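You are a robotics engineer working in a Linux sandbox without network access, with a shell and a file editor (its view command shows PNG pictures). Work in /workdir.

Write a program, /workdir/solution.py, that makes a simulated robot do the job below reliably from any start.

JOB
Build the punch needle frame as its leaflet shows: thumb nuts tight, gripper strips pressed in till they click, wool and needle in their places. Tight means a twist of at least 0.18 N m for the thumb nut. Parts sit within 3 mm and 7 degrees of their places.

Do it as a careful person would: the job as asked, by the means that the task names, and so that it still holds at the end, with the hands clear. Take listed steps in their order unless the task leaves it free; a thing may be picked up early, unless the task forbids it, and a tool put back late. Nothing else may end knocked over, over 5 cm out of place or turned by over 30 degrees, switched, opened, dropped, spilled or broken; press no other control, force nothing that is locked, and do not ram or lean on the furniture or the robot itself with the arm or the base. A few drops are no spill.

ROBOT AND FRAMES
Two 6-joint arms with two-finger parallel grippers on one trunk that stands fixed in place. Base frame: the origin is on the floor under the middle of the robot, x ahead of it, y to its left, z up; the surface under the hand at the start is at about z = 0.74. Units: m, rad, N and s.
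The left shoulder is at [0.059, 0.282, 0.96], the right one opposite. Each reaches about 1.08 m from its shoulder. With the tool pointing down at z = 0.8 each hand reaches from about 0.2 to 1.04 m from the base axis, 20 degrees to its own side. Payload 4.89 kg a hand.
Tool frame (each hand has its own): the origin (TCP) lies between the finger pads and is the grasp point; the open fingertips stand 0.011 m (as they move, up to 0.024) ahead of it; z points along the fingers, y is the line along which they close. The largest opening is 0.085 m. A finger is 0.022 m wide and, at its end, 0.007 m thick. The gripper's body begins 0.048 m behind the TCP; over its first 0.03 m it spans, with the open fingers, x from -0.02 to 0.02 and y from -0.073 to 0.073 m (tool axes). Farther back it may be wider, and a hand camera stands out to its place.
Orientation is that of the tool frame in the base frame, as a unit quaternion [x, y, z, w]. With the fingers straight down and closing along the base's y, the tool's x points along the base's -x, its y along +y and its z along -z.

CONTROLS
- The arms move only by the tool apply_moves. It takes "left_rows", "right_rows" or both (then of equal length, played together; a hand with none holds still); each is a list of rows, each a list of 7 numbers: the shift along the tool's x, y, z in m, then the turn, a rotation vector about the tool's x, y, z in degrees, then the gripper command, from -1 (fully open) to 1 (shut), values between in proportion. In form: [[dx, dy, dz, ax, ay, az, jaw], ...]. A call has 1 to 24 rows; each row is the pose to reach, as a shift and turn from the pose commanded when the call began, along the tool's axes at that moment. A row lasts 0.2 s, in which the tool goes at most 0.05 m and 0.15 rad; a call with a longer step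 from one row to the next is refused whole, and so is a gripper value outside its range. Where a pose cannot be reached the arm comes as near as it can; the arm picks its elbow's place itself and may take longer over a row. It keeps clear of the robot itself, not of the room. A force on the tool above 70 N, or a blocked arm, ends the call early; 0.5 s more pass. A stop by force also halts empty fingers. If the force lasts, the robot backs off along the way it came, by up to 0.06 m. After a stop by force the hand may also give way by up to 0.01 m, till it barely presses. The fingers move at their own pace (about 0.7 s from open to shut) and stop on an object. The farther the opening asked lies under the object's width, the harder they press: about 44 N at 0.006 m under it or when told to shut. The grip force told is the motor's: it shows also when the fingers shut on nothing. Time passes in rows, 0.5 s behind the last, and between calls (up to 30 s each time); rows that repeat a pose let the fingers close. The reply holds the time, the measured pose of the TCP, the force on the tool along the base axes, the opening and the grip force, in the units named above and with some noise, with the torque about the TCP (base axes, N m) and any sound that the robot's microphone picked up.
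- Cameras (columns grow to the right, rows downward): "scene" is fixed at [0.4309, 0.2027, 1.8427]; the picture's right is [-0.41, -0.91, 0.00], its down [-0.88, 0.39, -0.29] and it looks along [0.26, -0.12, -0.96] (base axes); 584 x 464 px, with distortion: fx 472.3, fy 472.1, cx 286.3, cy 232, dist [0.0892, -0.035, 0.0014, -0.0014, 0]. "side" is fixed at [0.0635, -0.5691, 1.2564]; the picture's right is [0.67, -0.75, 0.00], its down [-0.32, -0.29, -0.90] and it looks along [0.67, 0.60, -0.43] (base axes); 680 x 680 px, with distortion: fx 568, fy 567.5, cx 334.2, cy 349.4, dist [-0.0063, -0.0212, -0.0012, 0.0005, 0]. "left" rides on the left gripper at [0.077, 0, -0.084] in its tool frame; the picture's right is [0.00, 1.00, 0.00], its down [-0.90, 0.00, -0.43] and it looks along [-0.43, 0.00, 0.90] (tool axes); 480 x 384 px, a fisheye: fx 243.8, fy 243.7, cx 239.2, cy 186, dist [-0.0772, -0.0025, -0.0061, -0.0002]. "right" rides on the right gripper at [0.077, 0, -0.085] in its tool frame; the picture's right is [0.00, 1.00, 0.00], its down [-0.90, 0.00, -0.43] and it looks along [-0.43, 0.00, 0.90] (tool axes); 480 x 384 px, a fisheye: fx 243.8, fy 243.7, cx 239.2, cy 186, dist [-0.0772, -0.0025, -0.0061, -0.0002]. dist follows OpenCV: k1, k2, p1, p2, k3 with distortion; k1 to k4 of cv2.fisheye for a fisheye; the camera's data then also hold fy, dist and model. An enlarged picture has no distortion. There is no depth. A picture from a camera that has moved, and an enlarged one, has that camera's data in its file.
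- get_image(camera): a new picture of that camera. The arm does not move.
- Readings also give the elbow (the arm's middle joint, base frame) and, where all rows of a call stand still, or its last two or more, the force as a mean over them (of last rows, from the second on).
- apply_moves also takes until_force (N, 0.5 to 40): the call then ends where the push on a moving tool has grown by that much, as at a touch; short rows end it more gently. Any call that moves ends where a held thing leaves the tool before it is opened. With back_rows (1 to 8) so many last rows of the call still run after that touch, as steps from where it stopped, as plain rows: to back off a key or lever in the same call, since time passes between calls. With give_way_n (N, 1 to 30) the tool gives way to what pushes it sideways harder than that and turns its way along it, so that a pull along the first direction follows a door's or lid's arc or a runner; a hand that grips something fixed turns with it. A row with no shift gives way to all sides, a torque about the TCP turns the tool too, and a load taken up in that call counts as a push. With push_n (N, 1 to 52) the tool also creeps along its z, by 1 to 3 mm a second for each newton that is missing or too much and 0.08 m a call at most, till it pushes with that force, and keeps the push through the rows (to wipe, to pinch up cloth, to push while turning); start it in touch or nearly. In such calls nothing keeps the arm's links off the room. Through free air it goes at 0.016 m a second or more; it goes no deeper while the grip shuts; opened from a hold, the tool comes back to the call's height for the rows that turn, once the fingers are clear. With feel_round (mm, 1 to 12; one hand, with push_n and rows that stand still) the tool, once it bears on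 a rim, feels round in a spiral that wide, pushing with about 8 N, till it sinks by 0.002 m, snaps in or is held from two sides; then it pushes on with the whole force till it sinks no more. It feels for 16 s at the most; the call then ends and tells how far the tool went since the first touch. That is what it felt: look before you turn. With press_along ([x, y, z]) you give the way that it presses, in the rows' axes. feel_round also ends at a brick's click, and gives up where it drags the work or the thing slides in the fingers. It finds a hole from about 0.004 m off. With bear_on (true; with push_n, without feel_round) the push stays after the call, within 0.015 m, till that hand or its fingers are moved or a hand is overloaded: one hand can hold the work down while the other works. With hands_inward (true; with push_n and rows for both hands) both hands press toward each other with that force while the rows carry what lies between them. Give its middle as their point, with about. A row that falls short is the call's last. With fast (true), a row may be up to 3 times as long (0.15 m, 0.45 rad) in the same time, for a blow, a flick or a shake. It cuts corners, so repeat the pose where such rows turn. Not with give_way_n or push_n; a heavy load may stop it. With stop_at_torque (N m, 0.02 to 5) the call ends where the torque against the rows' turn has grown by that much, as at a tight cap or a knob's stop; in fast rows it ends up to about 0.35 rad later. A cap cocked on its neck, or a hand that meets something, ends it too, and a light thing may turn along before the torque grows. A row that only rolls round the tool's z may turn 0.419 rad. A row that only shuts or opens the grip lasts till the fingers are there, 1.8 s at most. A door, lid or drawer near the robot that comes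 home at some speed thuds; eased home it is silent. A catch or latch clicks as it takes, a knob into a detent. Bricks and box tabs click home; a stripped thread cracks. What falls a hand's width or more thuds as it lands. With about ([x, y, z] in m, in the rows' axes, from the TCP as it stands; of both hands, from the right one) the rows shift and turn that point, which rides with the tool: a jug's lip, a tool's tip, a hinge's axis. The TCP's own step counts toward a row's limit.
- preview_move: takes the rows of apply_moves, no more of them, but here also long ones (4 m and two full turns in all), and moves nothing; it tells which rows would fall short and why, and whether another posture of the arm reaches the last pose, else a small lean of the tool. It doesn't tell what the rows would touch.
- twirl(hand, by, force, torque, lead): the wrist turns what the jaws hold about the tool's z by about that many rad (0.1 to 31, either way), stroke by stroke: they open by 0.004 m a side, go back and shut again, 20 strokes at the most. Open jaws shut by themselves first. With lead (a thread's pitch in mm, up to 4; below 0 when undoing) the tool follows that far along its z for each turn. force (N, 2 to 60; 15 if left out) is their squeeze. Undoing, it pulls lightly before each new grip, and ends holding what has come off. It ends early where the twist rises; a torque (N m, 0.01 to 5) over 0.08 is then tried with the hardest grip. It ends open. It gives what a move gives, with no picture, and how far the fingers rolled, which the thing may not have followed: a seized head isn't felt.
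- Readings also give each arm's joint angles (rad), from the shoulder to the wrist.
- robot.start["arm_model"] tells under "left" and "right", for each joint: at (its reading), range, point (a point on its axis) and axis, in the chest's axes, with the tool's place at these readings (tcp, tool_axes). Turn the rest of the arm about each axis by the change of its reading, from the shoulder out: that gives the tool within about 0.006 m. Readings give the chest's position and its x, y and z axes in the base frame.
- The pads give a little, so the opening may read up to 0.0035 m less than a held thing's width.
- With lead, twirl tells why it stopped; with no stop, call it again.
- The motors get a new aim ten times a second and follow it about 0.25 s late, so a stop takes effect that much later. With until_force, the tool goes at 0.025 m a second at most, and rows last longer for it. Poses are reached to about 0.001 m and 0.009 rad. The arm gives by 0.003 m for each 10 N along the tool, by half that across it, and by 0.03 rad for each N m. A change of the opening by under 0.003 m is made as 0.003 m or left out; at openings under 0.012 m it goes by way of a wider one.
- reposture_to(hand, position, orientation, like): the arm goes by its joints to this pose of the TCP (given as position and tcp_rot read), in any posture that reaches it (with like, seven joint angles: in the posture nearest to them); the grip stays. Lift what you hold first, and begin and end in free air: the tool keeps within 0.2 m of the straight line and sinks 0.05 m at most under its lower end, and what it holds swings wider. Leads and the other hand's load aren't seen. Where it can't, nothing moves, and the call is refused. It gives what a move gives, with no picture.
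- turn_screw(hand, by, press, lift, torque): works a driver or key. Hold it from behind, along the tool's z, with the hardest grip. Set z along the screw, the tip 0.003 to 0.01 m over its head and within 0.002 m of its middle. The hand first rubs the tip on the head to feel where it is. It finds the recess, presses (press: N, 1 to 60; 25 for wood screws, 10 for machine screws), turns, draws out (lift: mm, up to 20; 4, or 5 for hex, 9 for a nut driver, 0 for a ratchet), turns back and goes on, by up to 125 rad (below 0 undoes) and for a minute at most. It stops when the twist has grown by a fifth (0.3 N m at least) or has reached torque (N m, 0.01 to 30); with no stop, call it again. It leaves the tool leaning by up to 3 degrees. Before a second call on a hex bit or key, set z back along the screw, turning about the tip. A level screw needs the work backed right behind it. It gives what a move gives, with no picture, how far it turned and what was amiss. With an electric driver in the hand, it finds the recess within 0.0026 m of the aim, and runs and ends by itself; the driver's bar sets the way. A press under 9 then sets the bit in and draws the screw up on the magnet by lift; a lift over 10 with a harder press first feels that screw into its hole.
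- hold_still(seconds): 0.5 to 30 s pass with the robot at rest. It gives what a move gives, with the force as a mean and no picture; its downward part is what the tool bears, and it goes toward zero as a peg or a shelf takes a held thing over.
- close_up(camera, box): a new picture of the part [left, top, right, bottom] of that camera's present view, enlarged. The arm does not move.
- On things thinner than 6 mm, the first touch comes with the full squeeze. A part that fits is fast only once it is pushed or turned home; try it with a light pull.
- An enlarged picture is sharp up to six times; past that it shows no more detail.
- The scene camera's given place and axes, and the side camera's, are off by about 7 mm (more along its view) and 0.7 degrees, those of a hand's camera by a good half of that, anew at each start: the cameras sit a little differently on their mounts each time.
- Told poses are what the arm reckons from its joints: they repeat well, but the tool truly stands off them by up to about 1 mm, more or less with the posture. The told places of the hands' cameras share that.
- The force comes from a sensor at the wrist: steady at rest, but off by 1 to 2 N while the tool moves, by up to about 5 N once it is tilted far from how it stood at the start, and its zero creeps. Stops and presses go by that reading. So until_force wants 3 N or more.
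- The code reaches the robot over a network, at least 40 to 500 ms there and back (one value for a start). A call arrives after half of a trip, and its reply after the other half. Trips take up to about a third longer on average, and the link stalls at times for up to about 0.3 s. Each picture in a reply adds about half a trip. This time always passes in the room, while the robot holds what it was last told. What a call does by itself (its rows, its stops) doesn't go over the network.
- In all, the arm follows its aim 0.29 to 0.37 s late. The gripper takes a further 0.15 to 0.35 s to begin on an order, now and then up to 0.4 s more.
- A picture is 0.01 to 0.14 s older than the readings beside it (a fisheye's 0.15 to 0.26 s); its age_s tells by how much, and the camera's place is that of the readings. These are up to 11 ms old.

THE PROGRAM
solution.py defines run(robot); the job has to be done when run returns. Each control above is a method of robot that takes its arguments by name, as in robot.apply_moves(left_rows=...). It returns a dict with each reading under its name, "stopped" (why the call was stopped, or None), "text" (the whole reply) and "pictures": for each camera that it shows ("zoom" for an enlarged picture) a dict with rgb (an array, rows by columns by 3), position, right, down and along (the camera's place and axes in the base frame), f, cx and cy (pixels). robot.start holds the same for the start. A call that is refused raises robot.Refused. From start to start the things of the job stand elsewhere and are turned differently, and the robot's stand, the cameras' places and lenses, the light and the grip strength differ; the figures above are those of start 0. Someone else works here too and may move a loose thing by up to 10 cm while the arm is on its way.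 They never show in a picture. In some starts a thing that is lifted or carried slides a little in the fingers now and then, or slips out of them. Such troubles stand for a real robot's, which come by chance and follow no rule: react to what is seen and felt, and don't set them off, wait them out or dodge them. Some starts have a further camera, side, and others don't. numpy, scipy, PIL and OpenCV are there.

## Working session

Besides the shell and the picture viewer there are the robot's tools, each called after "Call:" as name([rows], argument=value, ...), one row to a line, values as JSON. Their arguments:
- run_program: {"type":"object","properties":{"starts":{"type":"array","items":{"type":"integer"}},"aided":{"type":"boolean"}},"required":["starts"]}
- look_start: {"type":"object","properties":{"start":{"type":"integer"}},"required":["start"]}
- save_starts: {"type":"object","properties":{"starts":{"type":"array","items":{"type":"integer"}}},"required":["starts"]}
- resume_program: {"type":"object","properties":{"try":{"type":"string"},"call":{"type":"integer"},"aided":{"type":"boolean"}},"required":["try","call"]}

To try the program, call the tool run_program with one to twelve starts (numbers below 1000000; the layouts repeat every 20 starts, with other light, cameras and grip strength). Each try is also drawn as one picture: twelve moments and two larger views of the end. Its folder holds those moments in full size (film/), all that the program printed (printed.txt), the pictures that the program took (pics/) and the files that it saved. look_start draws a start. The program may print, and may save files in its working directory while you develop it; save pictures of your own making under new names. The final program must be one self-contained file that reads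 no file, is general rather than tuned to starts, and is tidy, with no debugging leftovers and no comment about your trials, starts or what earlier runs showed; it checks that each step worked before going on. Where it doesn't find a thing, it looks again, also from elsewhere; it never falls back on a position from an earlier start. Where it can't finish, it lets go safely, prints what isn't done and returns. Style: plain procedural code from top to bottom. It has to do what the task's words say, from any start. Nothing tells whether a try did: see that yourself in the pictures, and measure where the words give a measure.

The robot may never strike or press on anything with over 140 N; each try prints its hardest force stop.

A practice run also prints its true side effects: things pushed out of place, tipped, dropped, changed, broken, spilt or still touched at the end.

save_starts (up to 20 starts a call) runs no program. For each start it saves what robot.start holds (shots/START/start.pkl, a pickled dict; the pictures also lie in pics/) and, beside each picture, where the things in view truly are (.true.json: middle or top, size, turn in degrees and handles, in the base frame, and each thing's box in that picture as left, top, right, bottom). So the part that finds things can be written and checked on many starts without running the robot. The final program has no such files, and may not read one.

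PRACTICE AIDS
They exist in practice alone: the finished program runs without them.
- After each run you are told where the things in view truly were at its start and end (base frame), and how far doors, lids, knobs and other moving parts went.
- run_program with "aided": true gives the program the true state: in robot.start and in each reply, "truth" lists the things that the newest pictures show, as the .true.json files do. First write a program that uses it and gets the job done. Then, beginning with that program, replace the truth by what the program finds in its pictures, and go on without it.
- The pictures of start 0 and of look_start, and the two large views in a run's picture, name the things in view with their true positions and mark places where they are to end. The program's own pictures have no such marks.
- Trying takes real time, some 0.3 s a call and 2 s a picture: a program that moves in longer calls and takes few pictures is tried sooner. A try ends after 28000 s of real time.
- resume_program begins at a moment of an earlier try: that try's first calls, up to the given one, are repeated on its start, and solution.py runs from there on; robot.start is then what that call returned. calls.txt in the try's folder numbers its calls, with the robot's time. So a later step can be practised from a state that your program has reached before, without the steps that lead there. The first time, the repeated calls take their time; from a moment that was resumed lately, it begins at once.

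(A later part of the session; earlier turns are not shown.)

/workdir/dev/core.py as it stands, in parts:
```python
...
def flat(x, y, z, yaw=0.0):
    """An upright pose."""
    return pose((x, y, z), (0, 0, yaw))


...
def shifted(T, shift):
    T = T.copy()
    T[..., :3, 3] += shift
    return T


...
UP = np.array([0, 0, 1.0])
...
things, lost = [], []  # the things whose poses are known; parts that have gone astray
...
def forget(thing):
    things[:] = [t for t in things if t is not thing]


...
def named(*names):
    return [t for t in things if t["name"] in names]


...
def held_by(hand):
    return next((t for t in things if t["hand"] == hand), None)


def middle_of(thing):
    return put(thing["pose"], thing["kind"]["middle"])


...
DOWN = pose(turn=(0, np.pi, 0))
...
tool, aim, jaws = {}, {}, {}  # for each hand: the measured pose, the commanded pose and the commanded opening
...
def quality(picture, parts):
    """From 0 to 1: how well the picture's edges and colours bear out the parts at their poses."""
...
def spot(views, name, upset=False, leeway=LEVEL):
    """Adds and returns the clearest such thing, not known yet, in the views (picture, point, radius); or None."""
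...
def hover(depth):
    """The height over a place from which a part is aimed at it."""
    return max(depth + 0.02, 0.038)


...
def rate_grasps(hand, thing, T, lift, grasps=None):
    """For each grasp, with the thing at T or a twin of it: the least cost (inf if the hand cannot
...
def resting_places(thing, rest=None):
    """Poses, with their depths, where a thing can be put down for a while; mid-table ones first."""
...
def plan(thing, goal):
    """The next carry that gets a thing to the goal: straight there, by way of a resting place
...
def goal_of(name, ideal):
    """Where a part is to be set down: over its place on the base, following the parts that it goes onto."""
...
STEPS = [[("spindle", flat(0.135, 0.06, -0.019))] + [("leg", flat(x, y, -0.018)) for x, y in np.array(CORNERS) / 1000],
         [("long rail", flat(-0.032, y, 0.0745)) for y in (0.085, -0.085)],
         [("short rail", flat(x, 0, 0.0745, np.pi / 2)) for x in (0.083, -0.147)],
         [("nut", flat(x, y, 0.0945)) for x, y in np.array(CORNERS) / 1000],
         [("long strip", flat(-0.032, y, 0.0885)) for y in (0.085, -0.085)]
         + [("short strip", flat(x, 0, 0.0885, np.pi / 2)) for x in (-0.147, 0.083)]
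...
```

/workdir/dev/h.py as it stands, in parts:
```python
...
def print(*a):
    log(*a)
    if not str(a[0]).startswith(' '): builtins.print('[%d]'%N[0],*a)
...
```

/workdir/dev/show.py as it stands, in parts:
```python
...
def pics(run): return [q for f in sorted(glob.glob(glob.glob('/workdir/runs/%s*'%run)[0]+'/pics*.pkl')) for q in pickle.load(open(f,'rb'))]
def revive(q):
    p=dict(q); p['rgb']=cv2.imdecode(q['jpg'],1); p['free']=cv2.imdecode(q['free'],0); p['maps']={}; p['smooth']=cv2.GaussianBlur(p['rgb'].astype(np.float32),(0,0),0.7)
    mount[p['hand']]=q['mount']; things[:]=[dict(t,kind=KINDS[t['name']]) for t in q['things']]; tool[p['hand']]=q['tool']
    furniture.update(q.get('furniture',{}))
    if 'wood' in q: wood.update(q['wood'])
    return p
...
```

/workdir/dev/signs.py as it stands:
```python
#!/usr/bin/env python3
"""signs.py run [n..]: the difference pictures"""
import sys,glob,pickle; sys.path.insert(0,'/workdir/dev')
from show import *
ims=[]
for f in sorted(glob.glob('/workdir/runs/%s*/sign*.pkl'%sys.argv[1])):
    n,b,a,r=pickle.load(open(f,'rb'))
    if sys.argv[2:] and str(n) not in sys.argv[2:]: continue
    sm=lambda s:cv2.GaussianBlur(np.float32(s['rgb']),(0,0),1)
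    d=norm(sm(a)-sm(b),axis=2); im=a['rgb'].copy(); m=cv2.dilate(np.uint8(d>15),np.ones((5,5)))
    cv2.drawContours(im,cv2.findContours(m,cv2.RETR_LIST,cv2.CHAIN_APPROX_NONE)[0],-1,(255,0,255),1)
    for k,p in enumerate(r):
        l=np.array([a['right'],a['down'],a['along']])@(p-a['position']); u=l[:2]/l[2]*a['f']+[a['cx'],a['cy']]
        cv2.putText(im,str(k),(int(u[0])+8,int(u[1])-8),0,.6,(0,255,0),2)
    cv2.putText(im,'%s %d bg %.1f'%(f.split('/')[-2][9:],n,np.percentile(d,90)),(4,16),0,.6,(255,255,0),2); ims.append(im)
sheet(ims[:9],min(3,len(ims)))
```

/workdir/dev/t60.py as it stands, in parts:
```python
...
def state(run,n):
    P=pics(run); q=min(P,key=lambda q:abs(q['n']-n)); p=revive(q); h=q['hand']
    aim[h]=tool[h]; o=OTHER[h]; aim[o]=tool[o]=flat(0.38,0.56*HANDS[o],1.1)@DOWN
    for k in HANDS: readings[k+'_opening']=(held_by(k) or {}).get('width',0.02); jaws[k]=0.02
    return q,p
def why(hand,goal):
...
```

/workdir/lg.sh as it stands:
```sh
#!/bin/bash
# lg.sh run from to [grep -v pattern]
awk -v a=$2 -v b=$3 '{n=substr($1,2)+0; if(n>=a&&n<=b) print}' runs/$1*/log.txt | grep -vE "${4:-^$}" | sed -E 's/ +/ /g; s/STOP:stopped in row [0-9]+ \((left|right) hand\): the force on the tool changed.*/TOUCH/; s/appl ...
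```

```bash
cd /workdir; cat > dev/t61.py <<'E'
from t60 import *
q,p=state('033_start143',649); th=held_by('right'); print(th['name'],th['pose'][:3,3]); 
aim['left']=tool['left']=flat(0.38,0.56,1.1)@DOWN
places=list(itertools.islice(resting_places(th), 8))
for pl,_ in places: print(pl[:3,3])
why('right',shifted(aim['right'], places[-1][0][:3, 3] + 0.1 * UP - middle_of(th)))
E
cd dev; python3 t61.py | head -30; cd ..; W=150 ./lg.sh 033_start141 435 452 "scan_along|relocate"; W=150 ./lg.sh 033_start140 160 170 "scan_along|relocate";  W=150 ./lg.sh 033_start140 196 205 "scan_along|relocate"; W=150 ./lg.sh 029_start108 305 315 "scan_along|relocate"
```

```text
short rail [ 0.41 -0.57  1.07]
[0.62 0.48 0.75]
[0.63 0.52 0.75]
[0.54 0.55 0.75]
[0.58 0.55 0.75]
[0.63 0.55 0.75]
[0.63 0.55 0.75]
[0.67 0.55 0.75]
[0.71 0.55 0.75]
ends [0.01, 0.01] posture [array([ 0.37, -0.24]), array([-0.81,  0.89]), array([-0.81,  0.89])]
  1.100 ['spare -0.239@55/1,54,1']
  1.100 ['spare -0.239@55/1,54,1']
  1.100 ['spare -0.239@55/1,54,1']
  1.100 ['spare -0.242@55/1,54,2']
  1.100 ['spare -0.239@56/1,53,2']
  1.100 ['spare -0.239@56/1,53,2']
  1.100 ['spare -0.246@54/1,53,3']
  1.100 ['spare -0.239@57/1,52,4']
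  1.100 ['spare -0.239@57/1,52,4']
  1.100 ['spare -0.249@54/1,53,4']
  1.100 ['spare -0.239@58/1,52,5']
  1.100 ['spare -0.239@58/1,51,6']
  1.100 ['spare -0.254@54/1,53,5']
  1.100 ['spare -0.239@59/1,52,6']
  1.100 ['spare -0.239@58/1,50,7']
  1.100 ['spare -0.258@54/1,53,7']
  1.100 ['spare -0.239@60/1,52,7']
  1.100 ['spare -0.239@59/1,50,8']
  1.100 ['spare -0.263@54/1,53,8']
  1.100 ['spare -0.239@61/1,52,8']
[435] fit check_grip long rail 0.15 d [ 0. -0.3 0. ] [ 0 0 -1] at [603.7 51.4 929.3] 
[435] fit check_grip long rail 0.15 d [ 0. -0.3 0. ] [ 0 0 -1] at [603.7 51.4 929.3] 
[435] fit check_grip long rail 0.21 d [ 5.7 -0.5 0.4] [ 0 57 -2] at [602.4 55.9 933.4] 
[435] fit check_grip long rail 0.49 d [ 3.1 0.2 -5.5] [ -1 312 0] at [601.9 50.2 938.3] 
[435] fit check_grip long rail 0.28 d [0.2 0.1 0. ] [0 0 0] at [624.1 33.5 852.3] 
[435] fit check_grip long rail 0.30 d [0.5 0.1 0.6] [ 0 9 -2] at [624.2 34.1 852.2] 
[435] fit check_grip long rail 0.73 d [15.8 0.4 11.6] [ -1 274 0] at [623.1 53. 857.6] 
[435] ! the long rail cannot be put there as it is held
[435] Setback: the long rail cannot be put there as it is held.
[439] fit check_base base 0.90 d [ 0.4 -0.2 0.1] [0 0 2] at [756.3 160.9 764.1] 
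[449] ! the long rail cannot be put there as it is held
[449] ! the long rail cannot be put there as it is held
[449] ! the long rail cannot be put there as it is held
[450] ! the right hand has no clear way
[450] ! the right hand has no clear way
[451] . right {'until_force': 5.0} p [ 379.7 -559.4 751.3] F [-0.2, -0.1, -2.2] M [0.02, -0.03, 0.02] w 29.9 g 30 
[452] . right {} p [ 379.7 -559.4 751.2] F [-0.2, 0.5, -1.3] M [-0.09, -0.03, 0.03] w 41.6 g 0 heard: thud, thud
[161] fit take_hold leg 0.82 d [-0.4 -0.3 -0.3] [0 0 2] at [ 793.1 -335.1 768.1] 
[164] trim [-0.4 0.3 0.2] [ 4.3 2.3 -3.9] -> [ 0.5 0.1 -0.1] [ 4.3 2.3 -3.9]
[165] . right {'until_force': 5.0} p [ 793.7 -335.1 857.7] F [-0.1, 0.6, 0.0] M [-0.08, -0.01, 0.0] w 38.2 g 0 
[166] closed w 25.9 g 27 [0.2, 0.8, 0.4]
[167] . right {'until_force': 8} p [ 793.5 -334.9 907.6] F [0.3, 0.4, -0.4] M [-0.06, 0.03, -0.01] w 25.9 g 27 
[168] fit check_grip leg 0.81 d [0.7 0.3 0.1] [0 0 0] at [ 792.8 -335. 817.8] 
[168] fit check_grip leg 0.81 d [0.7 0.3 0.1] [0 0 0] at [ 792.8 -335. 817.8] 
[168] ! the right hand has no clear way
[168] Setback: the right hand has no clear way.
[197] fit take_hold leg 0.82 d [ 0. 0. -0.2] [0 0 2] at [ 793.2 -335. 768. ] 
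[200] trim [-0.1 0.6 -0.3] [ 4.4 0.3 -3.7] -> [0. 0.5 0.1] [ 4.4 2.3 -3.7]
[201] . right {'until_force': 5.0} p [ 793.2 -335.4 857.6] F [0.1, 0.5, 0.1] M [-0.06, 0.02, 0.0] w 38.2 g 0 
[202] closed w 25.9 g 27 [0.3, 0.5, 0.1]
[203] . right {'until_force': 8} p [ 793. -335.3 907.6] F [0.3, 0.1, 0.0] M [-0.02, 0.04, -0.02] w 25.9 g 27 
[204] fit check_grip leg 0.71 d [-0.2 0. -0. ] [0 1 0] at [ 793. -334.9 817.9] 
[204] fit check_grip leg 0.71 d [-0.2 0. -0. ] [0 1 0] at [ 793. -334.9 817.9] 
[204] fit check_grip leg 0.84 d [-0.1 0.3 0. ] [ 3 5 -4] at [ 792.8 -334.9 817.9] 
[204] ! the right hand has no clear way
[204] Setback: the right hand has no clear way.
[305] fit examine short rail 0.47 d [0.1 3.6 3.9] [ 1 -1 16] at [775.3 1.3 838.4] 
[305] fit examine short rail 0.77 d [ 0.4 -0.2 0.8] [105 20 -77] at [775.9 -0.2 839.2] 
[305] plan short rail right pass cost 2.16 lean 24 open 42 grasp [-56.1 0. -2.2] 2s
[308] fit take_hold short rail 0.89 d [1.1 0.5 0.1] [ 0 0 -2] at [777. 0.3 839.3] 
[310] trim [ 0.1 0.2 -0.3] [-0.5 -1. 4.3] -> [ 0.2 0.1 -0. ] [ 1. -0.4 -3.5]
[311] . right {'until_force': 5.0} p [735.6 -13.9 874.7] F [0.3, 0.2, -0.9] M [0.06, -0.04, 0.02] w 41.9 g 0 
[312] closed w 30.1 g 35 [0.8, 0.1, -0.9]
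[313] . right {'until_force': 8} p [735.6 -13.7 924.7] F [0.8, 0.3, -2.2] M [0.07, 0.0, 0.01] w 30.1 g 35 
[314] fit check_grip short rail 0.59 d [-2.6 -0. -0.2] [ 0 -4 0] at [779.7 0.3 891. ] 
[314] fit check_grip short rail 0.59 d [-2.6 -0. -0.2] [ 0 -4 0] at [779.7 0.3 891. ] 
[314] fit check_grip short rail 0.78 d [-1.6 -0.1 -0.5] [ 0 -21 4] at [780.8 0.4 892.2] 
[314] fit check_grip short rail 0.93 d [-1.3 -0.1 -0.4] [ 0 -8 1] at [818.9 11.7 864.5] 
[314] ! the right hand has no clear way
[314] Setback: the right hand has no clear way.
[314] ! the right hand has no clear way
[314] ! the right hand has no clear way
[314] ! the right hand has no clear way
[314] ! the right hand has no clear way
[314] ! the right hand has no clear way
[314] ! the short rail cannot be put there as it is held
[314] ! the short rail cannot be put there as it is held
[314] ! the short rail cannot be put there as it is held
[314] ! the short rail cannot be put there as it is held
[314] ! the short rail cannot be put there as it is held
[314] ! the short rail cannot be put there as it is held
[314] ! the short rail cannot be put there as it is held
[314] ! the short rail cannot be put there as it is held
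[314] ! the right hand has no clear way
[314] ! the right hand has no clear way
[314] ! the right hand has no clear way
[314] ! the right hand has no clear way
[314] ! the right hand has no clear way
[314] ! the right hand has no clear way
[314] ! the right hand has no clear way
[314] ! the right hand has no clear way
[315] . right {'until_force': 5.0} p [736.1 -13.5 874.3] F [0.8, 0.4, -0.6] M [0.03, -0.12, -0.03] w 30.1 g 35 TOUCH
```

```bash
cd /workdir; cat > dev/t61.py <<'E'
from t60 import *
q,p=state('033_start140',168); th=held_by('right'); print(th['name'],th['pose'][:3,3]); 
th['pose']=q['fits'][-1][1]; th['grip']=inv(tool['right'])@th['pose']
g=goal_of('leg',th['ideal']); print(g[:3,3])
as_held = [np.array([inv(th["grip"])]), [th["width"]], None]
costs, choices = rate_grasps('right', th, g, hover(0.018), as_held); print(costs)
why('right',shifted(choices[0][0], hover(0.018) * UP) @ inv(th["grip"]))
E
cd dev; python3 t61.py | head -40; cd ..;  W=150 ./lg.sh 033_start140 150 160 "scan_along|relocate" | tail -5;  W=150 ./lg.sh 033_start140 169 260 "scan_along|relocate" | grep -E "==|plan|!"
```

```text
leg [ 0.79 -0.34  0.82]
[152] fit examine leg 0.62 d [1.5 1.9 5.2] [-3 -4 25] at [ 793.5 -334.7 768.4] 
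[158] fit examine leg 0.24 d [-8.1 7.1 -0. ] [ 0 0 13] at [ 854.3 -363.9 785.7] 
[158] fit examine leg 0.30 d [ -3.8 2. -18.2] [113 25 28] at [ 858.7 -368.5 765.9] 
[158] hunted leg ('0.62 0.82', array([ 793.5, -334.8, 831.3]), array([ 0., 0., 100.])) 741s
[158] plan leg right relay cost 0.69 lean 0 open 38 grasp [-0. 0. 89.7] 18s
[190] == 1 leg
[194] plan leg right relay cost 0.71 lean 0 open 38 grasp [-0. 0. 89.7] 21s
[204] ! the right hand has no clear way
[226] == 1 leg
[230] plan leg right cost 0.53 lean 15 open 38 grasp [ 2.5 0. 89.4] 6s
[242] ! the leg has slipped out
[253] == 1 legTraceback (most recent call last):
  File "/workdir/dev/t61.py", line 4, in <module>
    g=goal_of('leg',th['ideal']); print(g[:3,3])
  File "/workdir/dev/core.py", line 1689, in goal_of
    return shifted(named("base")[0]["pose"] @ ideal, PROUD.get(name, 0) * UP)
                   ~~~~~~~~~~~~~~~~~~~~~~~~~^~~~~~~
ValueError: matmul: Input operand 1 does not have enough dimensions (has 0, gufunc core with signature (n?,k),(k,m?)->(n?,m?) requires 1)
```

```bash
cd /workdir; cat > dev/t61.py <<'E'
from t60 import *
q,p=state('033_start140',168); th=held_by('right'); print(th['name'],th['pose'][:3,3]); 
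held=q['fits'][-1][1]; th['pose']=th['origin']; th['hand']=None
w=plan(th,goal_of('leg',STEPS[0][1][1])); g=w['goal']; print(g[:3,3],w['depth'])
th['pose']=held; th['hand']='right'; th['grip']=inv(tool['right'])@th['pose']
as_held = [np.array([inv(th["grip"])]), [th["width"]], None]
costs, choices = rate_grasps('right', th, g, hover(w['depth']), as_held); print(costs)
why('right',shifted(choices[0][0], hover(w['depth']) * UP) @ inv(th["grip"]))
print(named('base')[0]['pose'][:3,3])
E
cd dev; python3 t61.py | head -40; cd ..
```

```text
leg [ 0.79 -0.34  0.82]
[0.71 0.2  0.75] 0.018
[0.07]
ends [np.float64(0.009215491846052594), 0.01] posture [array([0.16, 0.01]), array([-0.15,  0.58]), array([-0.07,  0.62])]
  0.908 ['stage0 0.0058']
  0.908 ['stage0 0.0058']
  0.908 ['stage0 0.0058']
  0.908 ['stage0 0.0058']
  0.908 ['stage0 0.0065']
  0.908 ['stage0 0.0065']
  0.914 ['stage0 0.0058']
  0.914 ['stage0 0.0042', 'stage1 0.0052']
  0.914 ['stage0 0.0040', 'stage1 0.0052']
  0.934 ['spare -0.004@27/2,25,4']
  0.934 ['stage0 -0.0001', 'stage1 -0.0031']
  0.934 ['stage0 -0.0001', 'stage1 -0.0031']
  0.954 ['spare -0.010@28/3,25,5']
  0.954 ['stage0 0.0046', 'stage1 -0.0036']
  0.954 ['stage0 0.0042', 'stage1 -0.0033']
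  0.974 ['spare -0.016@30/5,25,7']
  0.974 ['stage0 0.0083', 'stage1 -0.0006']
  0.974 ['stage1 -0.0042']
  0.994 ['spare -0.022@31/6,25,8']
  0.994 ['stage1 0.0051']
  0.994 ['stage1 -0.0047']
  1.014 ['spare -0.029@32/7,25,9']
  1.014 ['spare -0.000@31/7,24,9']
  1.014 ['stage1 -0.0032']
  1.034 ['spare -0.036@33/8,25,10']
  1.034 ['spare -0.008@32/8,24,10']
  1.034 ['stage1 -0.0026']
  1.054 ['spare -0.044@34/9,25,11']
  1.054 ['spare -0.016@34/10,24,12']
  1.054 ['stage1 -0.0033']
  1.074 ['spare -0.052@36/11,25,13']
  1.074 ['spare -0.024@35/11,24,13']
  1.074 ['stage1 -0.0014']
  1.094 ['spare -0.060@37/12,25,14']
  1.094 ['spare -0.033@36/12,24,14']
  1.094 ['stage1 0.0006']
```

```bash
cd /workdir; ls runs/033_start133 | head -50 | tr '\n' ' '; grep -nE "INJECT|hunt|signs|Setback|==" runs/033_start133/log.txt | cut -c1-170 | tail -75 | head -40
```

```text
calls.txt ck00.pkl ck01.pkl ck02.pkl ck03.pkl ck04.pkl ck99.pkl film film.png log.txt pics pics00.pkl pics01.pkl pics02.pkl pics03.pkl pics04.pkl pics05.pkl pics06.pkl pics07.pkl pics08.pkl pics09.pkl pics10.pkl pics11.pkl pics12.pkl pics13.pkl printed.txt sign0270.pkl sign0361.pkl sign0499.pkl sign0637.pkl sign0815.pkl sign0955.pkl sign1107.pkl sign1251.pkl sign1410.pkl sign1575.pkl sign1730.pkl solution.py 7:[37] == 0 spindle
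14:[50]   INJECT spindle lift
17:[52] Setback: the spindle has slipped out.
23:[63] == 0 spindle
46:[95] == 1 leg
67:[124] == 1 leg
74:[138]   INJECT leg lift
77:[140] Setback: the leg has slipped out.
83:[151] == 1 leg
126:[181] == 2 leg
150:[213] == 3 leg
158:[226]   INJECT leg lift
161:[228] Setback: the leg has slipped out.
167:[239] == 3 leg
198:[256]   INJECT leg travel 10
200:[258] Setback: the leg has slipped out.
205:[268] == 3 leg
206:[268]   hunt leg [717.2  66.9 867.3] False
207:[270]   signs [[745.0, -200.0], [618.0, -96.0]]
224:[327]   hunted leg None 783s
248:[360] == 4 leg
249:[360]   hunt leg [700.7 136.3 747.1] True
250:[361]   signs []
285:[483]   hunted leg None 1726s
289:[487] Setback: no leg was found.
294:[497] == 4 leg
295:[497]   hunt leg [701.3 136.  746.3] True
296:[499]   signs []
331:[621]   hunted leg None 958s
335:[625] Setback: no leg was found.
340:[635] == 4 leg
341:[635]   hunt leg [701.1 136.4 746.2] True
342:[637]   signs [[673.0, -223.0], [616.0, -208.0], [803.0, 425.0]]
389:[799]   hunted leg None 1279s
393:[803] Setback: no leg was found.
398:[813] == 4 leg
399:[813]   hunt leg [700.9 135.9 746.3] True
400:[815]   signs []
435:[939]   hunted leg None 972s
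439:[943] Setback: no leg was found.
```

```bash
cd /workdir; ls runs/033_start133/film; python3 dev/signs.py 033_start133 270 361; cp /tmp/s.png /tmp/a.png; python3 dev/show.py 033_start133 260 363 367 371 375 379 -r
```

```text
00_0s.png
01_137s.png
02_301s.png
03_728s.png
04_1163s.png
05_1838s.png
06_2525s.png
07_3649s.png
08_4266s.png
09_5256s.png
10_6162s.png
11_7415s.png
```

View /tmp/a.png

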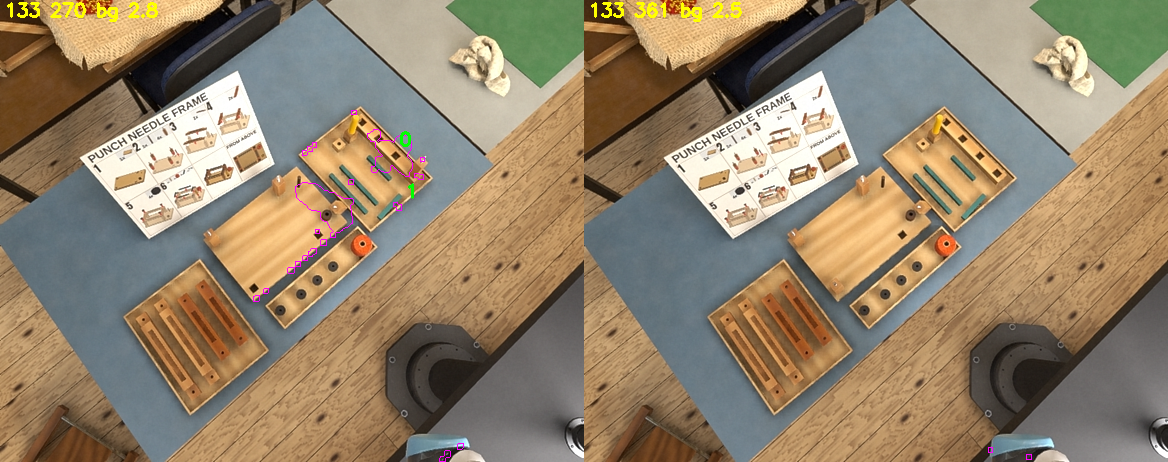

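View /tmp/s.png

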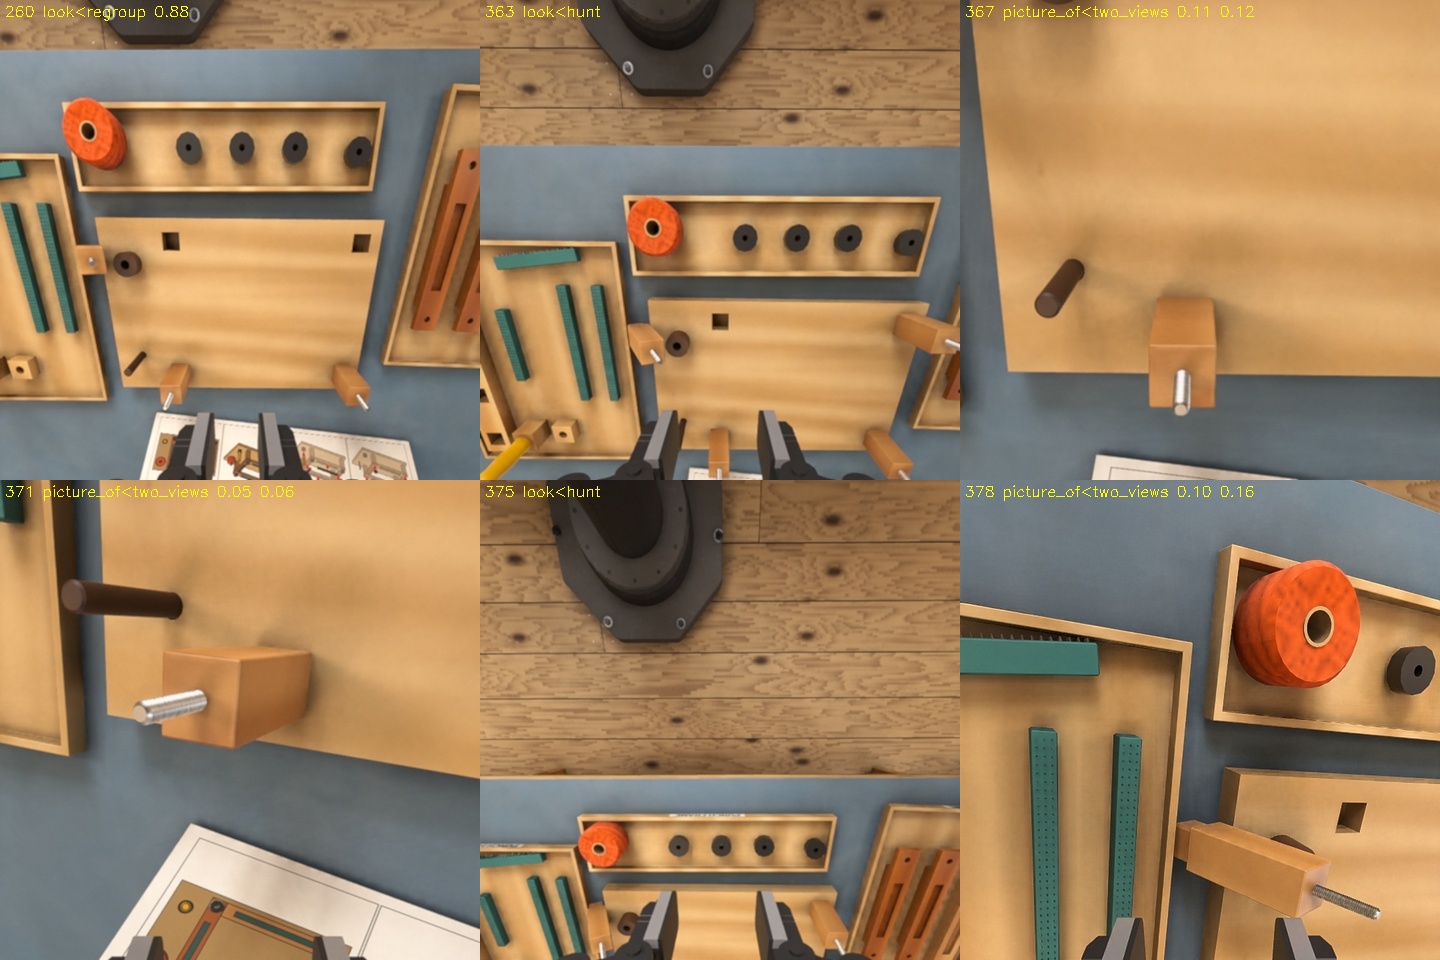

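```bash
cd /workdir; sed -n 195,252p src/p2_see.py; cat dev/t52.py; grep -nE "INJECT|hunt|signs|Setback|==" runs/033_start135/log.txt | cut -c1-170 | tail -75 | head -40
```

```text
def coarse_maps(picture, scale):
    """The picture shrunk, and for eight directions how clear an edge runs near each pixel."""
    if scale not in picture["maps"]:
        small = cv2.resize(picture["smooth"], None, fx=scale, fy=scale, interpolation=cv2.INTER_AREA)
        dx, dy = (cv2.Sobel(small, -1, *order) / 4 for order in ((1, 0), (0, 1)))
        change = [norm(np.cos(a) * dx + np.sin(a) * dy, axis=2) for a in np.arange(8) * np.pi / 8]
        clear = np.clip((np.stack(change, -1) - np.stack(change[4:] + change[:4], -1) - 4) / 24, 0, 1)
        clear = 0.6 * cv2.dilate(clear, np.ones((3, 3))) + 0.4 * clear
        free = cv2.resize(picture["free"], small.shape[1::-1], interpolation=cv2.INTER_NEAREST)
        picture["maps"][scale] = small, np.float32(np.vstack(clear.transpose(2, 0, 1))), np.float32(free)
    return picture["maps"][scale]


def guesses(picture, name, around, radius, upset=False):
    """Likely poses of such a thing within radius of a point, each after its rough score.
    An upset thing may lie on any side, and on top of others; a long one may lean on them.
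    In a narrow search for it, colours that are somewhat off will do."""
    kind, eye = KINDS[name], eye_of(picture)
    view, step = inv(eye), np.clip(kind["size"] / 50, 0.002, 0.006)
    scale = min(1.0, round(2 * norm(eye[:3, 3] - around) / picture["f"] / step * 20) / 20 + 0.05)
    small, clear, free = coarse_maps(picture, scale)
    somewhat = 0.6 * likeness(small, picture["hand"], kind, 1.8) * (upset and radius < 0.15)
    alike = np.float32(np.maximum(likeness(small, picture["hand"], kind), somewhat)) * free
    alike_nearby = cv2.dilate(alike, np.ones([int(0.032 / step) + 1] * 2))
    spots = grid(*[np.arange(-radius, radius + step, step) + middle for middle in around[:2]], [TABLE])
    spots = spots[distances(pack(furniture.values()), spots + 0.01 * UP).min(0) > 0]
    if name not in FIXTURES:
        spots[:, 2] = floor_at(spots)
    if upset:
        tops = np.c_[spots[:, :2], top_at(spots, 0.3 * kind["size"])]
        spots = np.vstack([spots, tops[tops[:, 2] > TABLE + 0.04]])
    beside_tall = upset and (top_at(spots, 0.4 * kind["size"]) > spots[:, 2] + 0.06)

    def where(points, shifts):
        """The shrunk picture's pixels of the points, for each of the shifts."""
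        local = [np.add.outer(a, b, dtype=np.float32) for a, b in zip(put(view, shifts).T, view[:3, :3] @ points.T)]
        zoom, centre = np.float32(picture["f"] * scale) / local[2], np.float32((picture["centre"] + 0.5) * scale - 0.5)
        return local[0] * zoom + centre[0], local[1] * zoom + centre[1]

    def read(image, at):
        return cv2.remap(image, *at, cv2.INTER_NEAREST)

    found, rests = [], kind["rests"][:None if upset else 1]
    slopes = (0.4, 0.65) if upset and kind["size"] > 0.15 else ()
    leaning = [resting(kind["hull"], pose(turn=(0, slope, 0)) @ rest) for slope in slopes for rest in rests]
    for k, rest in enumerate(rests + leaning):
        upright = rest[2, 2] > 0.99
        span = 2 * np.pi / (kind["folds"] if upright else 1)
        extent = norm(put(rest, kind["hull"])[:, :2], axis=1).max()
        count = 1 if upright and kind["folds"] > 4 else int(span * extent / step / 1.5) + 1
        yaws = np.linspace(0, span, count, endpoint=False)
        hopeful, inside = sample(alike_nearby, np.hstack(where(put(rest, [kind["middle"]]), spots)))
        places = spots[inside & (hopeful > 0.5) & (beside_tall | (k < len(rests)))]
        tiles = np.floor((places[:, :2] - around[:2]) / max(0.08, extent) + 0.5) @ [1, 100]
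        for tile, yaw in itertools.product(np.unique(tiles), yaws):
            shifts = places[tiles == tile]
            T = flat(0, 0, 0, yaw) @ rest
import sys,time; sys.path.insert(0,'/workdir/dev')
from show import *
P=pics('031_start132'); pt=np.array([.93,-.06,.76])
for q in P:
    p=revive(q); lean_leaflet(named('base')[0]['pose']@flat(0.07,0.15,-0.024),480)
    for rad in(0.078,0.19):
        t=time.time(); th=spot([(p,pt,rad)],'spindle',True)
        print(q['n'],rad,th and (round(quality(p,[th]),2),middle_of(th).round(4)),'%.0fs'%(time.time()-t))
        if th: forget(th)
95:[149]   hunt leg [ 665.1 -221.7  946.6] False
96:[151]   signs [[676.0, -305.0], [584.0, -211.0], [733.0, -301.0]]
121:[223]   hunted leg None 1117s
163:[256] == 2 leg
171:[268]   INJECT leg lift
174:[270] Setback: the leg has slipped out.
180:[282] == 2 leg
203:[314] == 3 leg
235:[330]   INJECT leg travel 8
237:[332] Setback: the leg has slipped out.
242:[342] == 3 leg
243:[342]   hunt leg [507.9 -66.4 856.4] False
244:[344]   signs [[507.0, -23.0], [473.0, -307.0]]
246:[350]   hunted leg ('0.85 1.05', array([508.9,  -9. , 753. ]), array([-100.,   -0.,   -0.])) 54s
250:[358] == 3 leg
288:[381] == 3 leg
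311:[414] == 4 leg
312:[414]   hunt leg [559.4  21.8 745.9] True
313:[415]   signs []
350:[542]   hunted leg ('0.54 0.54', array([ 491.4, -324.3,  769.3]), array([-99.9,  -4.1,  -2.5])) 1536s
352:[542] Setback: what looks like a leg cannot be taken.
357:[552] == 4 leg
361:[557] Setback: what looks like a leg cannot be taken.
366:[568] == 4 leg
367:[568]   hunt leg [ 492.3 -323.8  769.7] True
368:[570]   signs []
409:[697]   hunted leg None 963s
415:[709]   hunt leg [ 492.3 -323.9  770.4] False
416:[711]   signs []
429:[747]   hunted leg None 281s
430:[747]   hunt leg [558.8  23.2 745.9] True
431:[749]   signs []
472:[884]   hunted leg None 1058s
476:[889] Setback: no leg was found.
481:[900] == 4 leg
482:[900]   hunt leg [559.3  22.9 746.3] True
483:[902]   signs []
518:[1025]   hunted leg None 798s
522:[1030] Setback: no leg was found.
527:[1041] == 4 leg
```

```bash
cd /workdir; W=150 ./lg.sh 033_start135 149 223 | head -30; python3 - <<'E'
import sys; sys.path.insert(0,'dev')
from show import *
for q in pics('033_start135'):
    if 149<q['n']<200: print(q['n'],q['by'],q['tool'][:3,3].round(3))
E
python3 dev/show.py 033_start135 153 156 159 162 165 168
```

```text
[149] fit relocate wide tray 1.00 d [-0. -0. 0.1] [0 0 0] at [598.7 457.9 740.3] 
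[149] == 1 leg
[149] hunt leg [ 665.1 -221.7 946.6] False
[151] signs [[676.0, -305.0], [584.0, -211.0], [733.0, -301.0]]
[157] fit examine leg 0.17 d [ 2.7 -6.1 0. ] [ 0 0 27] at [ 599.5 -295.1 801. ] 
[157] fit examine leg 0.18 d [ 3.1 -6.3 -1.1] [-14 -3 29] at [ 599.9 -295. 799.6] 
[163] fit examine leg 0.29 d [ 3.2 -0.1 -0.3] [ 0 0 11] at [ 549.2 -206.1 773.2] 
[163] fit examine leg 0.27 d [-3. 1.1 -3.9] [-26 -23 8] at [ 542.6 -204.2 767.9] 
[169] fit examine leg 0.21 d [ 3.8 0.8 -0.1] [ 0 0 -10] at [ 691.1 -306.8 744.9] 
[169] fit examine leg 0.23 d [ 4.1 1.6 -1.9] [-43 39 30] at [ 689. -308.6 743.1] 
[175] fit examine leg 0.31 d [ 0.5 0.8 -0.6] [ 0 0 18] at [ 546. -203.9 770.1] 
[175] fit examine leg 0.28 d [-0.6 -0.6 1. ] [-87 -4 20] at [ 544.8 -204.5 770.5] 
[181] fit examine leg 0.25 d [-7.4 -3.8 0.1] [ 0 0 -32] at [ 713.5 -317.4 776. ] 
[181] fit examine leg 0.26 d [-9.1 -5.2 4. ] [-16 -21 -32] at [ 712. -318.9 781.2] 
[187] fit examine leg 0.12 d [ 0.3 4.4 -0.1] [ 0 0 23] at [ 716.8 -326.3 745.9] 
[187] fit examine leg 0.17 d [-4.9 -2.4 -2.7] [ -15 -108 26] at [ 718.4 -334. 743.7] 
[193] fit examine leg 0.24 d [-6.3 1.8 -0.5] [ 0 0 -5] at [ 523.7 -195. 783.7] 
[193] fit examine leg 0.27 d [-3.9 0.5 -4.3] [-22 22 -19] at [ 526.5 -195.2 780.9] 
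[199] fit examine leg 0.22 d [-8. 1. -0.8] [ 0 0 -10] at [ 681. -266.5 852.3] 
[199] fit examine leg 0.28 d [-9.6 2.5 -4.2] [ 14 3 -39] at [ 679.3 -266.8 848.6] 
[205] fit examine leg 0.15 d [-2.7 -0.6 0.2] [ 0 0 -16] at [ 713.8 -316.1 781.1] 
[205] fit examine leg 0.45 d [ 0.3 8.5 -6. ] [-25 -4 -18] at [ 716.8 -307.1 775.1] 
[211] fit examine leg 0.33 d [-2.1 1.1 -0.2] [ 0 0 -24] at [ 510.7 -300.3 846.4] 
[211] fit examine leg 0.33 d [-2.1 1.2 -0.7] [ 14 4 -26] at [ 510.8 -300.1 846.1] 
[217] fit examine leg 0.34 d [-2.2 1.5 -0.3] [ 0 0 -9] at [ 634.2 -217. 763.4] 
[217] fit examine leg 0.37 d [-1.7 1.2 -2.8] [-82 -19 -11] at [ 634.8 -218. 763.1] 
[223] fit examine leg 0.18 d [-6.7 4.8 -0.3] [ 0 0 47] at [ 715.2 -314.4 776.2] 
[223] fit examine leg 0.21 d [-9.2 1. 3.4] [-13 -5 -11] at [ 712.9 -321.9 780.1] 
[223] hunted leg None 1117s
153 look<hunt [ 0.589 -0.211  0.999]
155 picture_of<two_views [ 0.679 -0.35   0.913]
157 picture_of<two_views [ 0.683 -0.293  0.925]
159 look<hunt [ 0.681 -0.305  1.001]
161 picture_of<two_views [ 0.602 -0.257  0.898]
163 picture_of<two_views [ 0.631 -0.221  0.901]
165 look<hunt [ 0.738 -0.3    1.001]
167 picture_of<two_views [ 0.712 -0.363  0.941]
169 picture_of<two_views [ 0.712 -0.307  0.952]
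171 look<hunt [ 0.585 -0.205  1.001]
173 picture_of<two_views [ 0.604 -0.255  0.9  ]
175 picture_of<two_views [ 0.632 -0.219  0.904]
177 look<hunt [ 0.676 -0.299  1.001]
179 picture_of<two_views [ 0.687 -0.368  0.918]
181 picture_of<two_views [ 0.686 -0.312  0.93 ]
183 look<hunt [ 0.733 -0.295  1.001]
185 picture_of<two_views [ 0.743 -0.387  0.942]
187 picture_of<two_views [ 0.744 -0.331  0.953]
189 look<hunt [ 0.66  -0.221  1.028]
191 picture_of<two_views [ 0.576 -0.267  0.91 ]
193 picture_of<two_views [ 0.618 -0.212  0.921]
195 look<hunt [ 0.659 -0.164  1.027]
197 picture_of<two_views [ 0.652 -0.322  0.986]
199 picture_of<two_views [ 0.653 -0.266  0.997]
```

View /tmp/s.png

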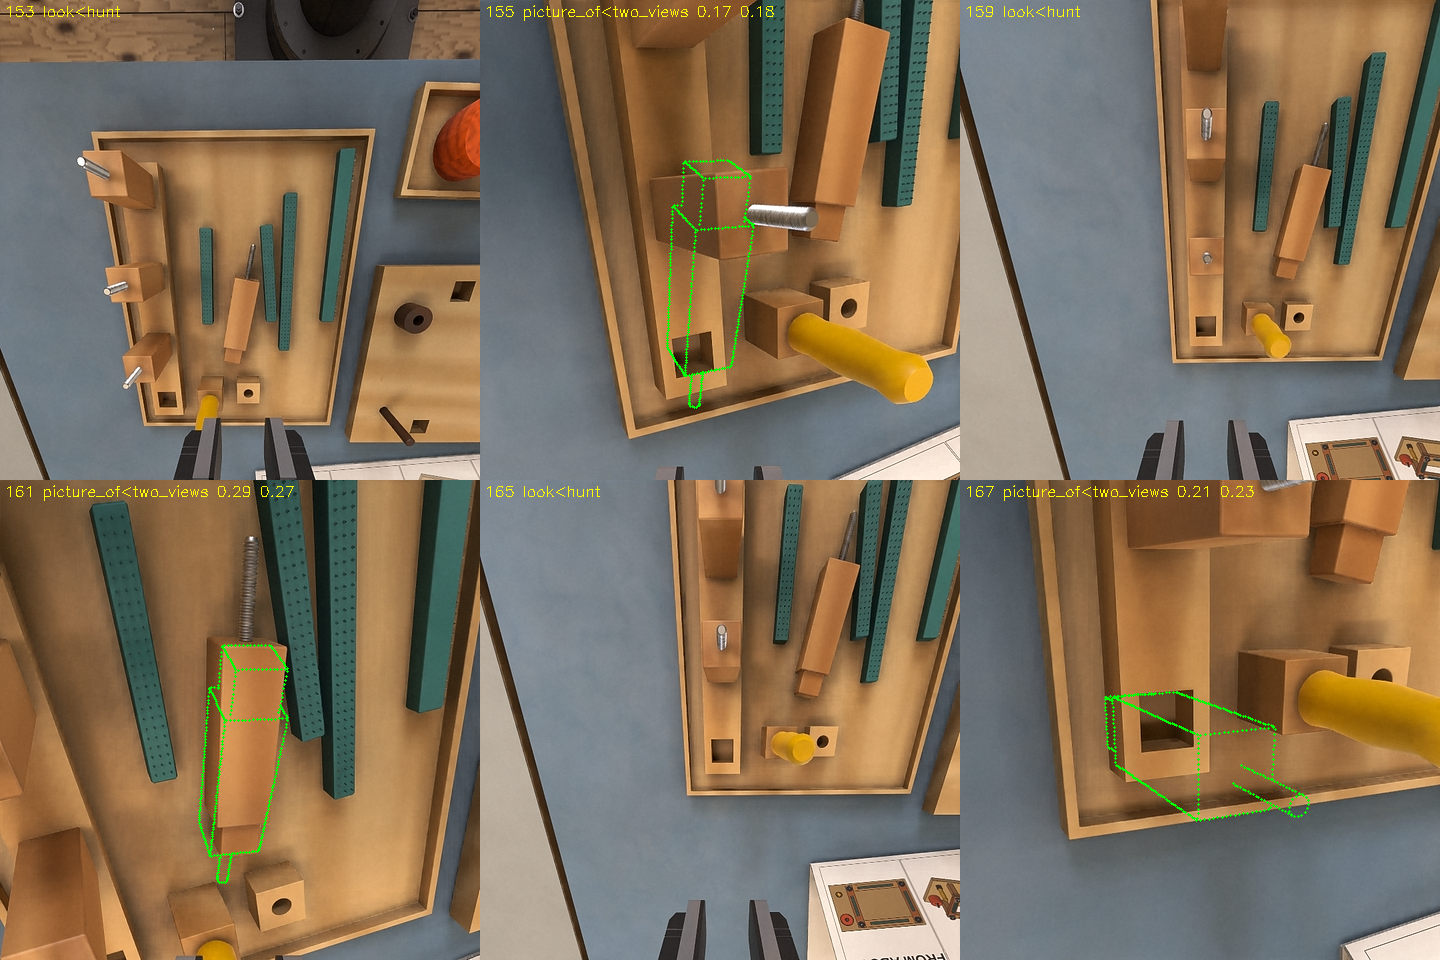

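```bash
cd /workdir; cat > dev/t62.py <<'E'
import sys,time; sys.path.insert(0,'/workdir/dev')
from show import *
np.set_printoptions(precision=3,suppress=True,linewidth=200)
P=pics('033_start135'); q=[q for q in P if q['n']==153][0]; p=revive(q); pt=np.array([.584,-.211,.76])
print([(t['name'],middle_of(t)) for t in named('short strip','long strip')])
th=spot([(p,pt,0.092)],'leg',True); print(th and (quality(p,[th]),middle_of(th))); th and forget(th)
things[:]=[t for t in things if 'strip' not in t['name']]
th=spot([(p,pt,0.092)],'leg',True); print(th and (quality(p,[th]),middle_of(th)))
E
python3 dev/t62.py; for s in 136 137; do echo; echo START $s; grep -E "INJECT|hunted|signs|Setback|==|plan " runs/033_start$s/log.txt | cut -c1-130 | tail -62 | head -48; done
```

```text
[('long strip', array([ 0.547, -0.164,  0.753])), ('long strip', array([ 0.514, -0.115,  0.752])), ('short strip', array([ 0.547, -0.205,  0.752])), ('short strip', array([ 0.547, -0.245,  0.752]))]
(np.float64(0.6453146343173438), array([ 0.647, -0.289,  0.792]))
(np.float64(0.8459479147331318), array([ 0.575, -0.21 ,  0.759]))

START 136
[889] == 13 long strip
[894]   plan long strip left pass  cost 1.73 lean 0 open 28 grasp [-16.   22.2   8. ] 37s
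[946] == 14 short strip
[950]   plan short strip right pass  cost 1.70 lean 0 open 28 grasp [ 32.  -22.2   8. ] 14s
[994] == 15 short strip
[998]   plan short strip right pass  cost 1.70 lean 0 open 28 grasp [-32.   22.2   8. ] 5s
[1041] == 16 wool
[1045]   plan wool left   cost 0.07 lean 0 open 66 grasp [-0.   0.  31.1] 1s
[1053]   INJECT wool lift
[1055] Setback: the wool has slipped out.
[1066] == 16 wool
[1070]   plan wool left   cost 0.07 lean 0 open 66 grasp [-0.   0.  31.1] 2s
[1117] == 17 needle
[1121]   plan needle left   cost 0.00 lean 0 open 32 grasp [ -0.   0. 106.] 6s
[1132]   INJECT needle travel 9
[1134] Setback: the needle has slipped out.
[1144] == 17 needle
[1150]   signs [[755.0, -170.0]]
[1202]   hunted needle ('0.55 0.55', array([672.3,  30.6, 750.5]), array([-100.,    0.,   -0.])) 308s
[1202] Setback: what looks like a needle cannot be taken.
[1214] == 17 needle
[1219] Setback: what looks like a needle cannot be taken.
[1230] == 17 long strip
[1232]   signs [[755.0, -170.0]]
[1242]   hunted long strip ('0.80 0.80', array([579.2,   1.8, 741.6]), array([  -3. , -100. ,   -0.3])) 62s
[1242] Setback: there is no way to take the long strip.
[1253] == 17 needle
[1255]   signs [[755.0, -170.0]]
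[1322]   hunted needle None 275s
[1327] Setback: what looks like a needle cannot be taken.
[1338] == 17 long strip
[1343] Setback: there is no way to take the long strip.
[1354] == 17 needle
[1359] Setback: what looks like a needle cannot be taken.
[1370] == 17 long strip
[1372]   signs [[755.0, -170.0]]
[1490]   hunted long strip None 551s
[1495] Setback: there is no way to take the long strip.
[1506] == 17 needle
[1520]   signs [[755.0, -171.0]]
[1568]   hunted needle ('0.55 0.55', array([672.3,  30.7, 750.2]), array([-99.2,  12.5,   0.7])) 281s
[1568] Setback: what looks like a needle cannot be taken.
[1579] == 17 long strip
[1593]   signs [[755.0, -170.0]]
[1647]   hunted long strip None 258s
[1651] Setback: what looks like a long strip cannot be taken.
[1662] == 17 needle
[1667] Setback: what looks like a needle cannot be taken.

START 137
[212]   INJECT leg lift
[214] Setback: the leg has slipped out.
[225] == 3 leg
[230]   plan leg left   cost 0.02 lean 0 open 38 grasp [-0.   0.  89.7] 7s
[259] == 4 leg
[263]   plan leg right   cost 0.01 lean 0 open 38 grasp [-0.   0.  89.7] 10s
[289] == 5 long rail
[293]   plan long rail left   cost 0.10 lean 0 open 42 grasp [-0.   0.  26.4] 7s
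[300] Setback: the fingers met something on their way to the long rail.
[311] == 5 long rail
[313]   signs [[595.0, 555.0]]
[319]   hunted long rail ('0.88 1.08', array([556.4, 533.1, 756. ]), array([  0.,  -0., 100.])) 58s
[319]   plan long rail left   cost 0.47 lean 0 open 42 grasp [-65.    0.   26.4] 3s
[329]   INJECT long rail travel 5
[331] Setback: the long rail has slipped out.
[342] == 5 long rail
[344]   signs []
[372]   hunted long rail ('0.88 0.88', array([540.5, 485.2, 776.1]), array([ -0.,  -0., 100.])) 505s
[372]   plan long rail left   cost 0.10 lean 0 open 42 grasp [-0.   0.  30.4] 3s
[398] == 6 long rail
[402]   plan long rail left   cost 0.10 lean 0 open 42 grasp [-0.   0.  30.4] 5s
[431] == 7 short rail
[435]   plan short rail left   cost 0.22 lean 0 open 42 grasp [-35.    0.   30.4] 6s
[445]   INJECT short rail travel 5
[447] Setback: the short rail has slipped out.
[457] == 7 short rail
[459]   signs [[665.0, 433.0]]
[465]   hunted short rail ('0.79 0.99', array([566.7, 438.6, 756. ]), array([ -0.,  -0., 100.])) 54s
[465]   plan short rail left   cost 0.22 lean 0 open 42 grasp [-35.    0.   30.4] 6s
[495] == 8 short rail
[499]   plan short rail left   cost 0.02 lean 0 open 42 grasp [-0.   0.  26.4] 3s
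[527] == 9 nut
[531]   plan nut left   cost 0.03 lean 0 open 39 grasp [-0.   0.  29.6] 9s
[537]   INJECT nut lift
[539] Setback: the nut has slipped out.
[550] == 9 nut
[554]   plan nut left   cost 0.04 lean 0 open 39 grasp [-0.  -0.  26.6] 12s
[576] == 10 nut
[580]   plan nut right   cost 0.00 lean 0 open 39 grasp [-0.  -0.  26.6] 17s
[591]   INJECT nut travel 5
[593] Setback: the nut has slipped out.
[604] == 10 nut
[606]   signs [[525.0, 134.0]]
[612]   hunted nut ('0.77 0.97', array([492.1, 106.3, 765.2]), array([  0.,   0., 100.])) 47s
[612]   plan nut left   cost 0.21 lean 0 open 39 grasp [-0.   0.  29.6] 12s
[636] == 11 nut
[640]   plan nut left   cost 0.00 lean 0 open 39 grasp [-0.  -0.  26.6] 10s
[662] == 12 nut
```

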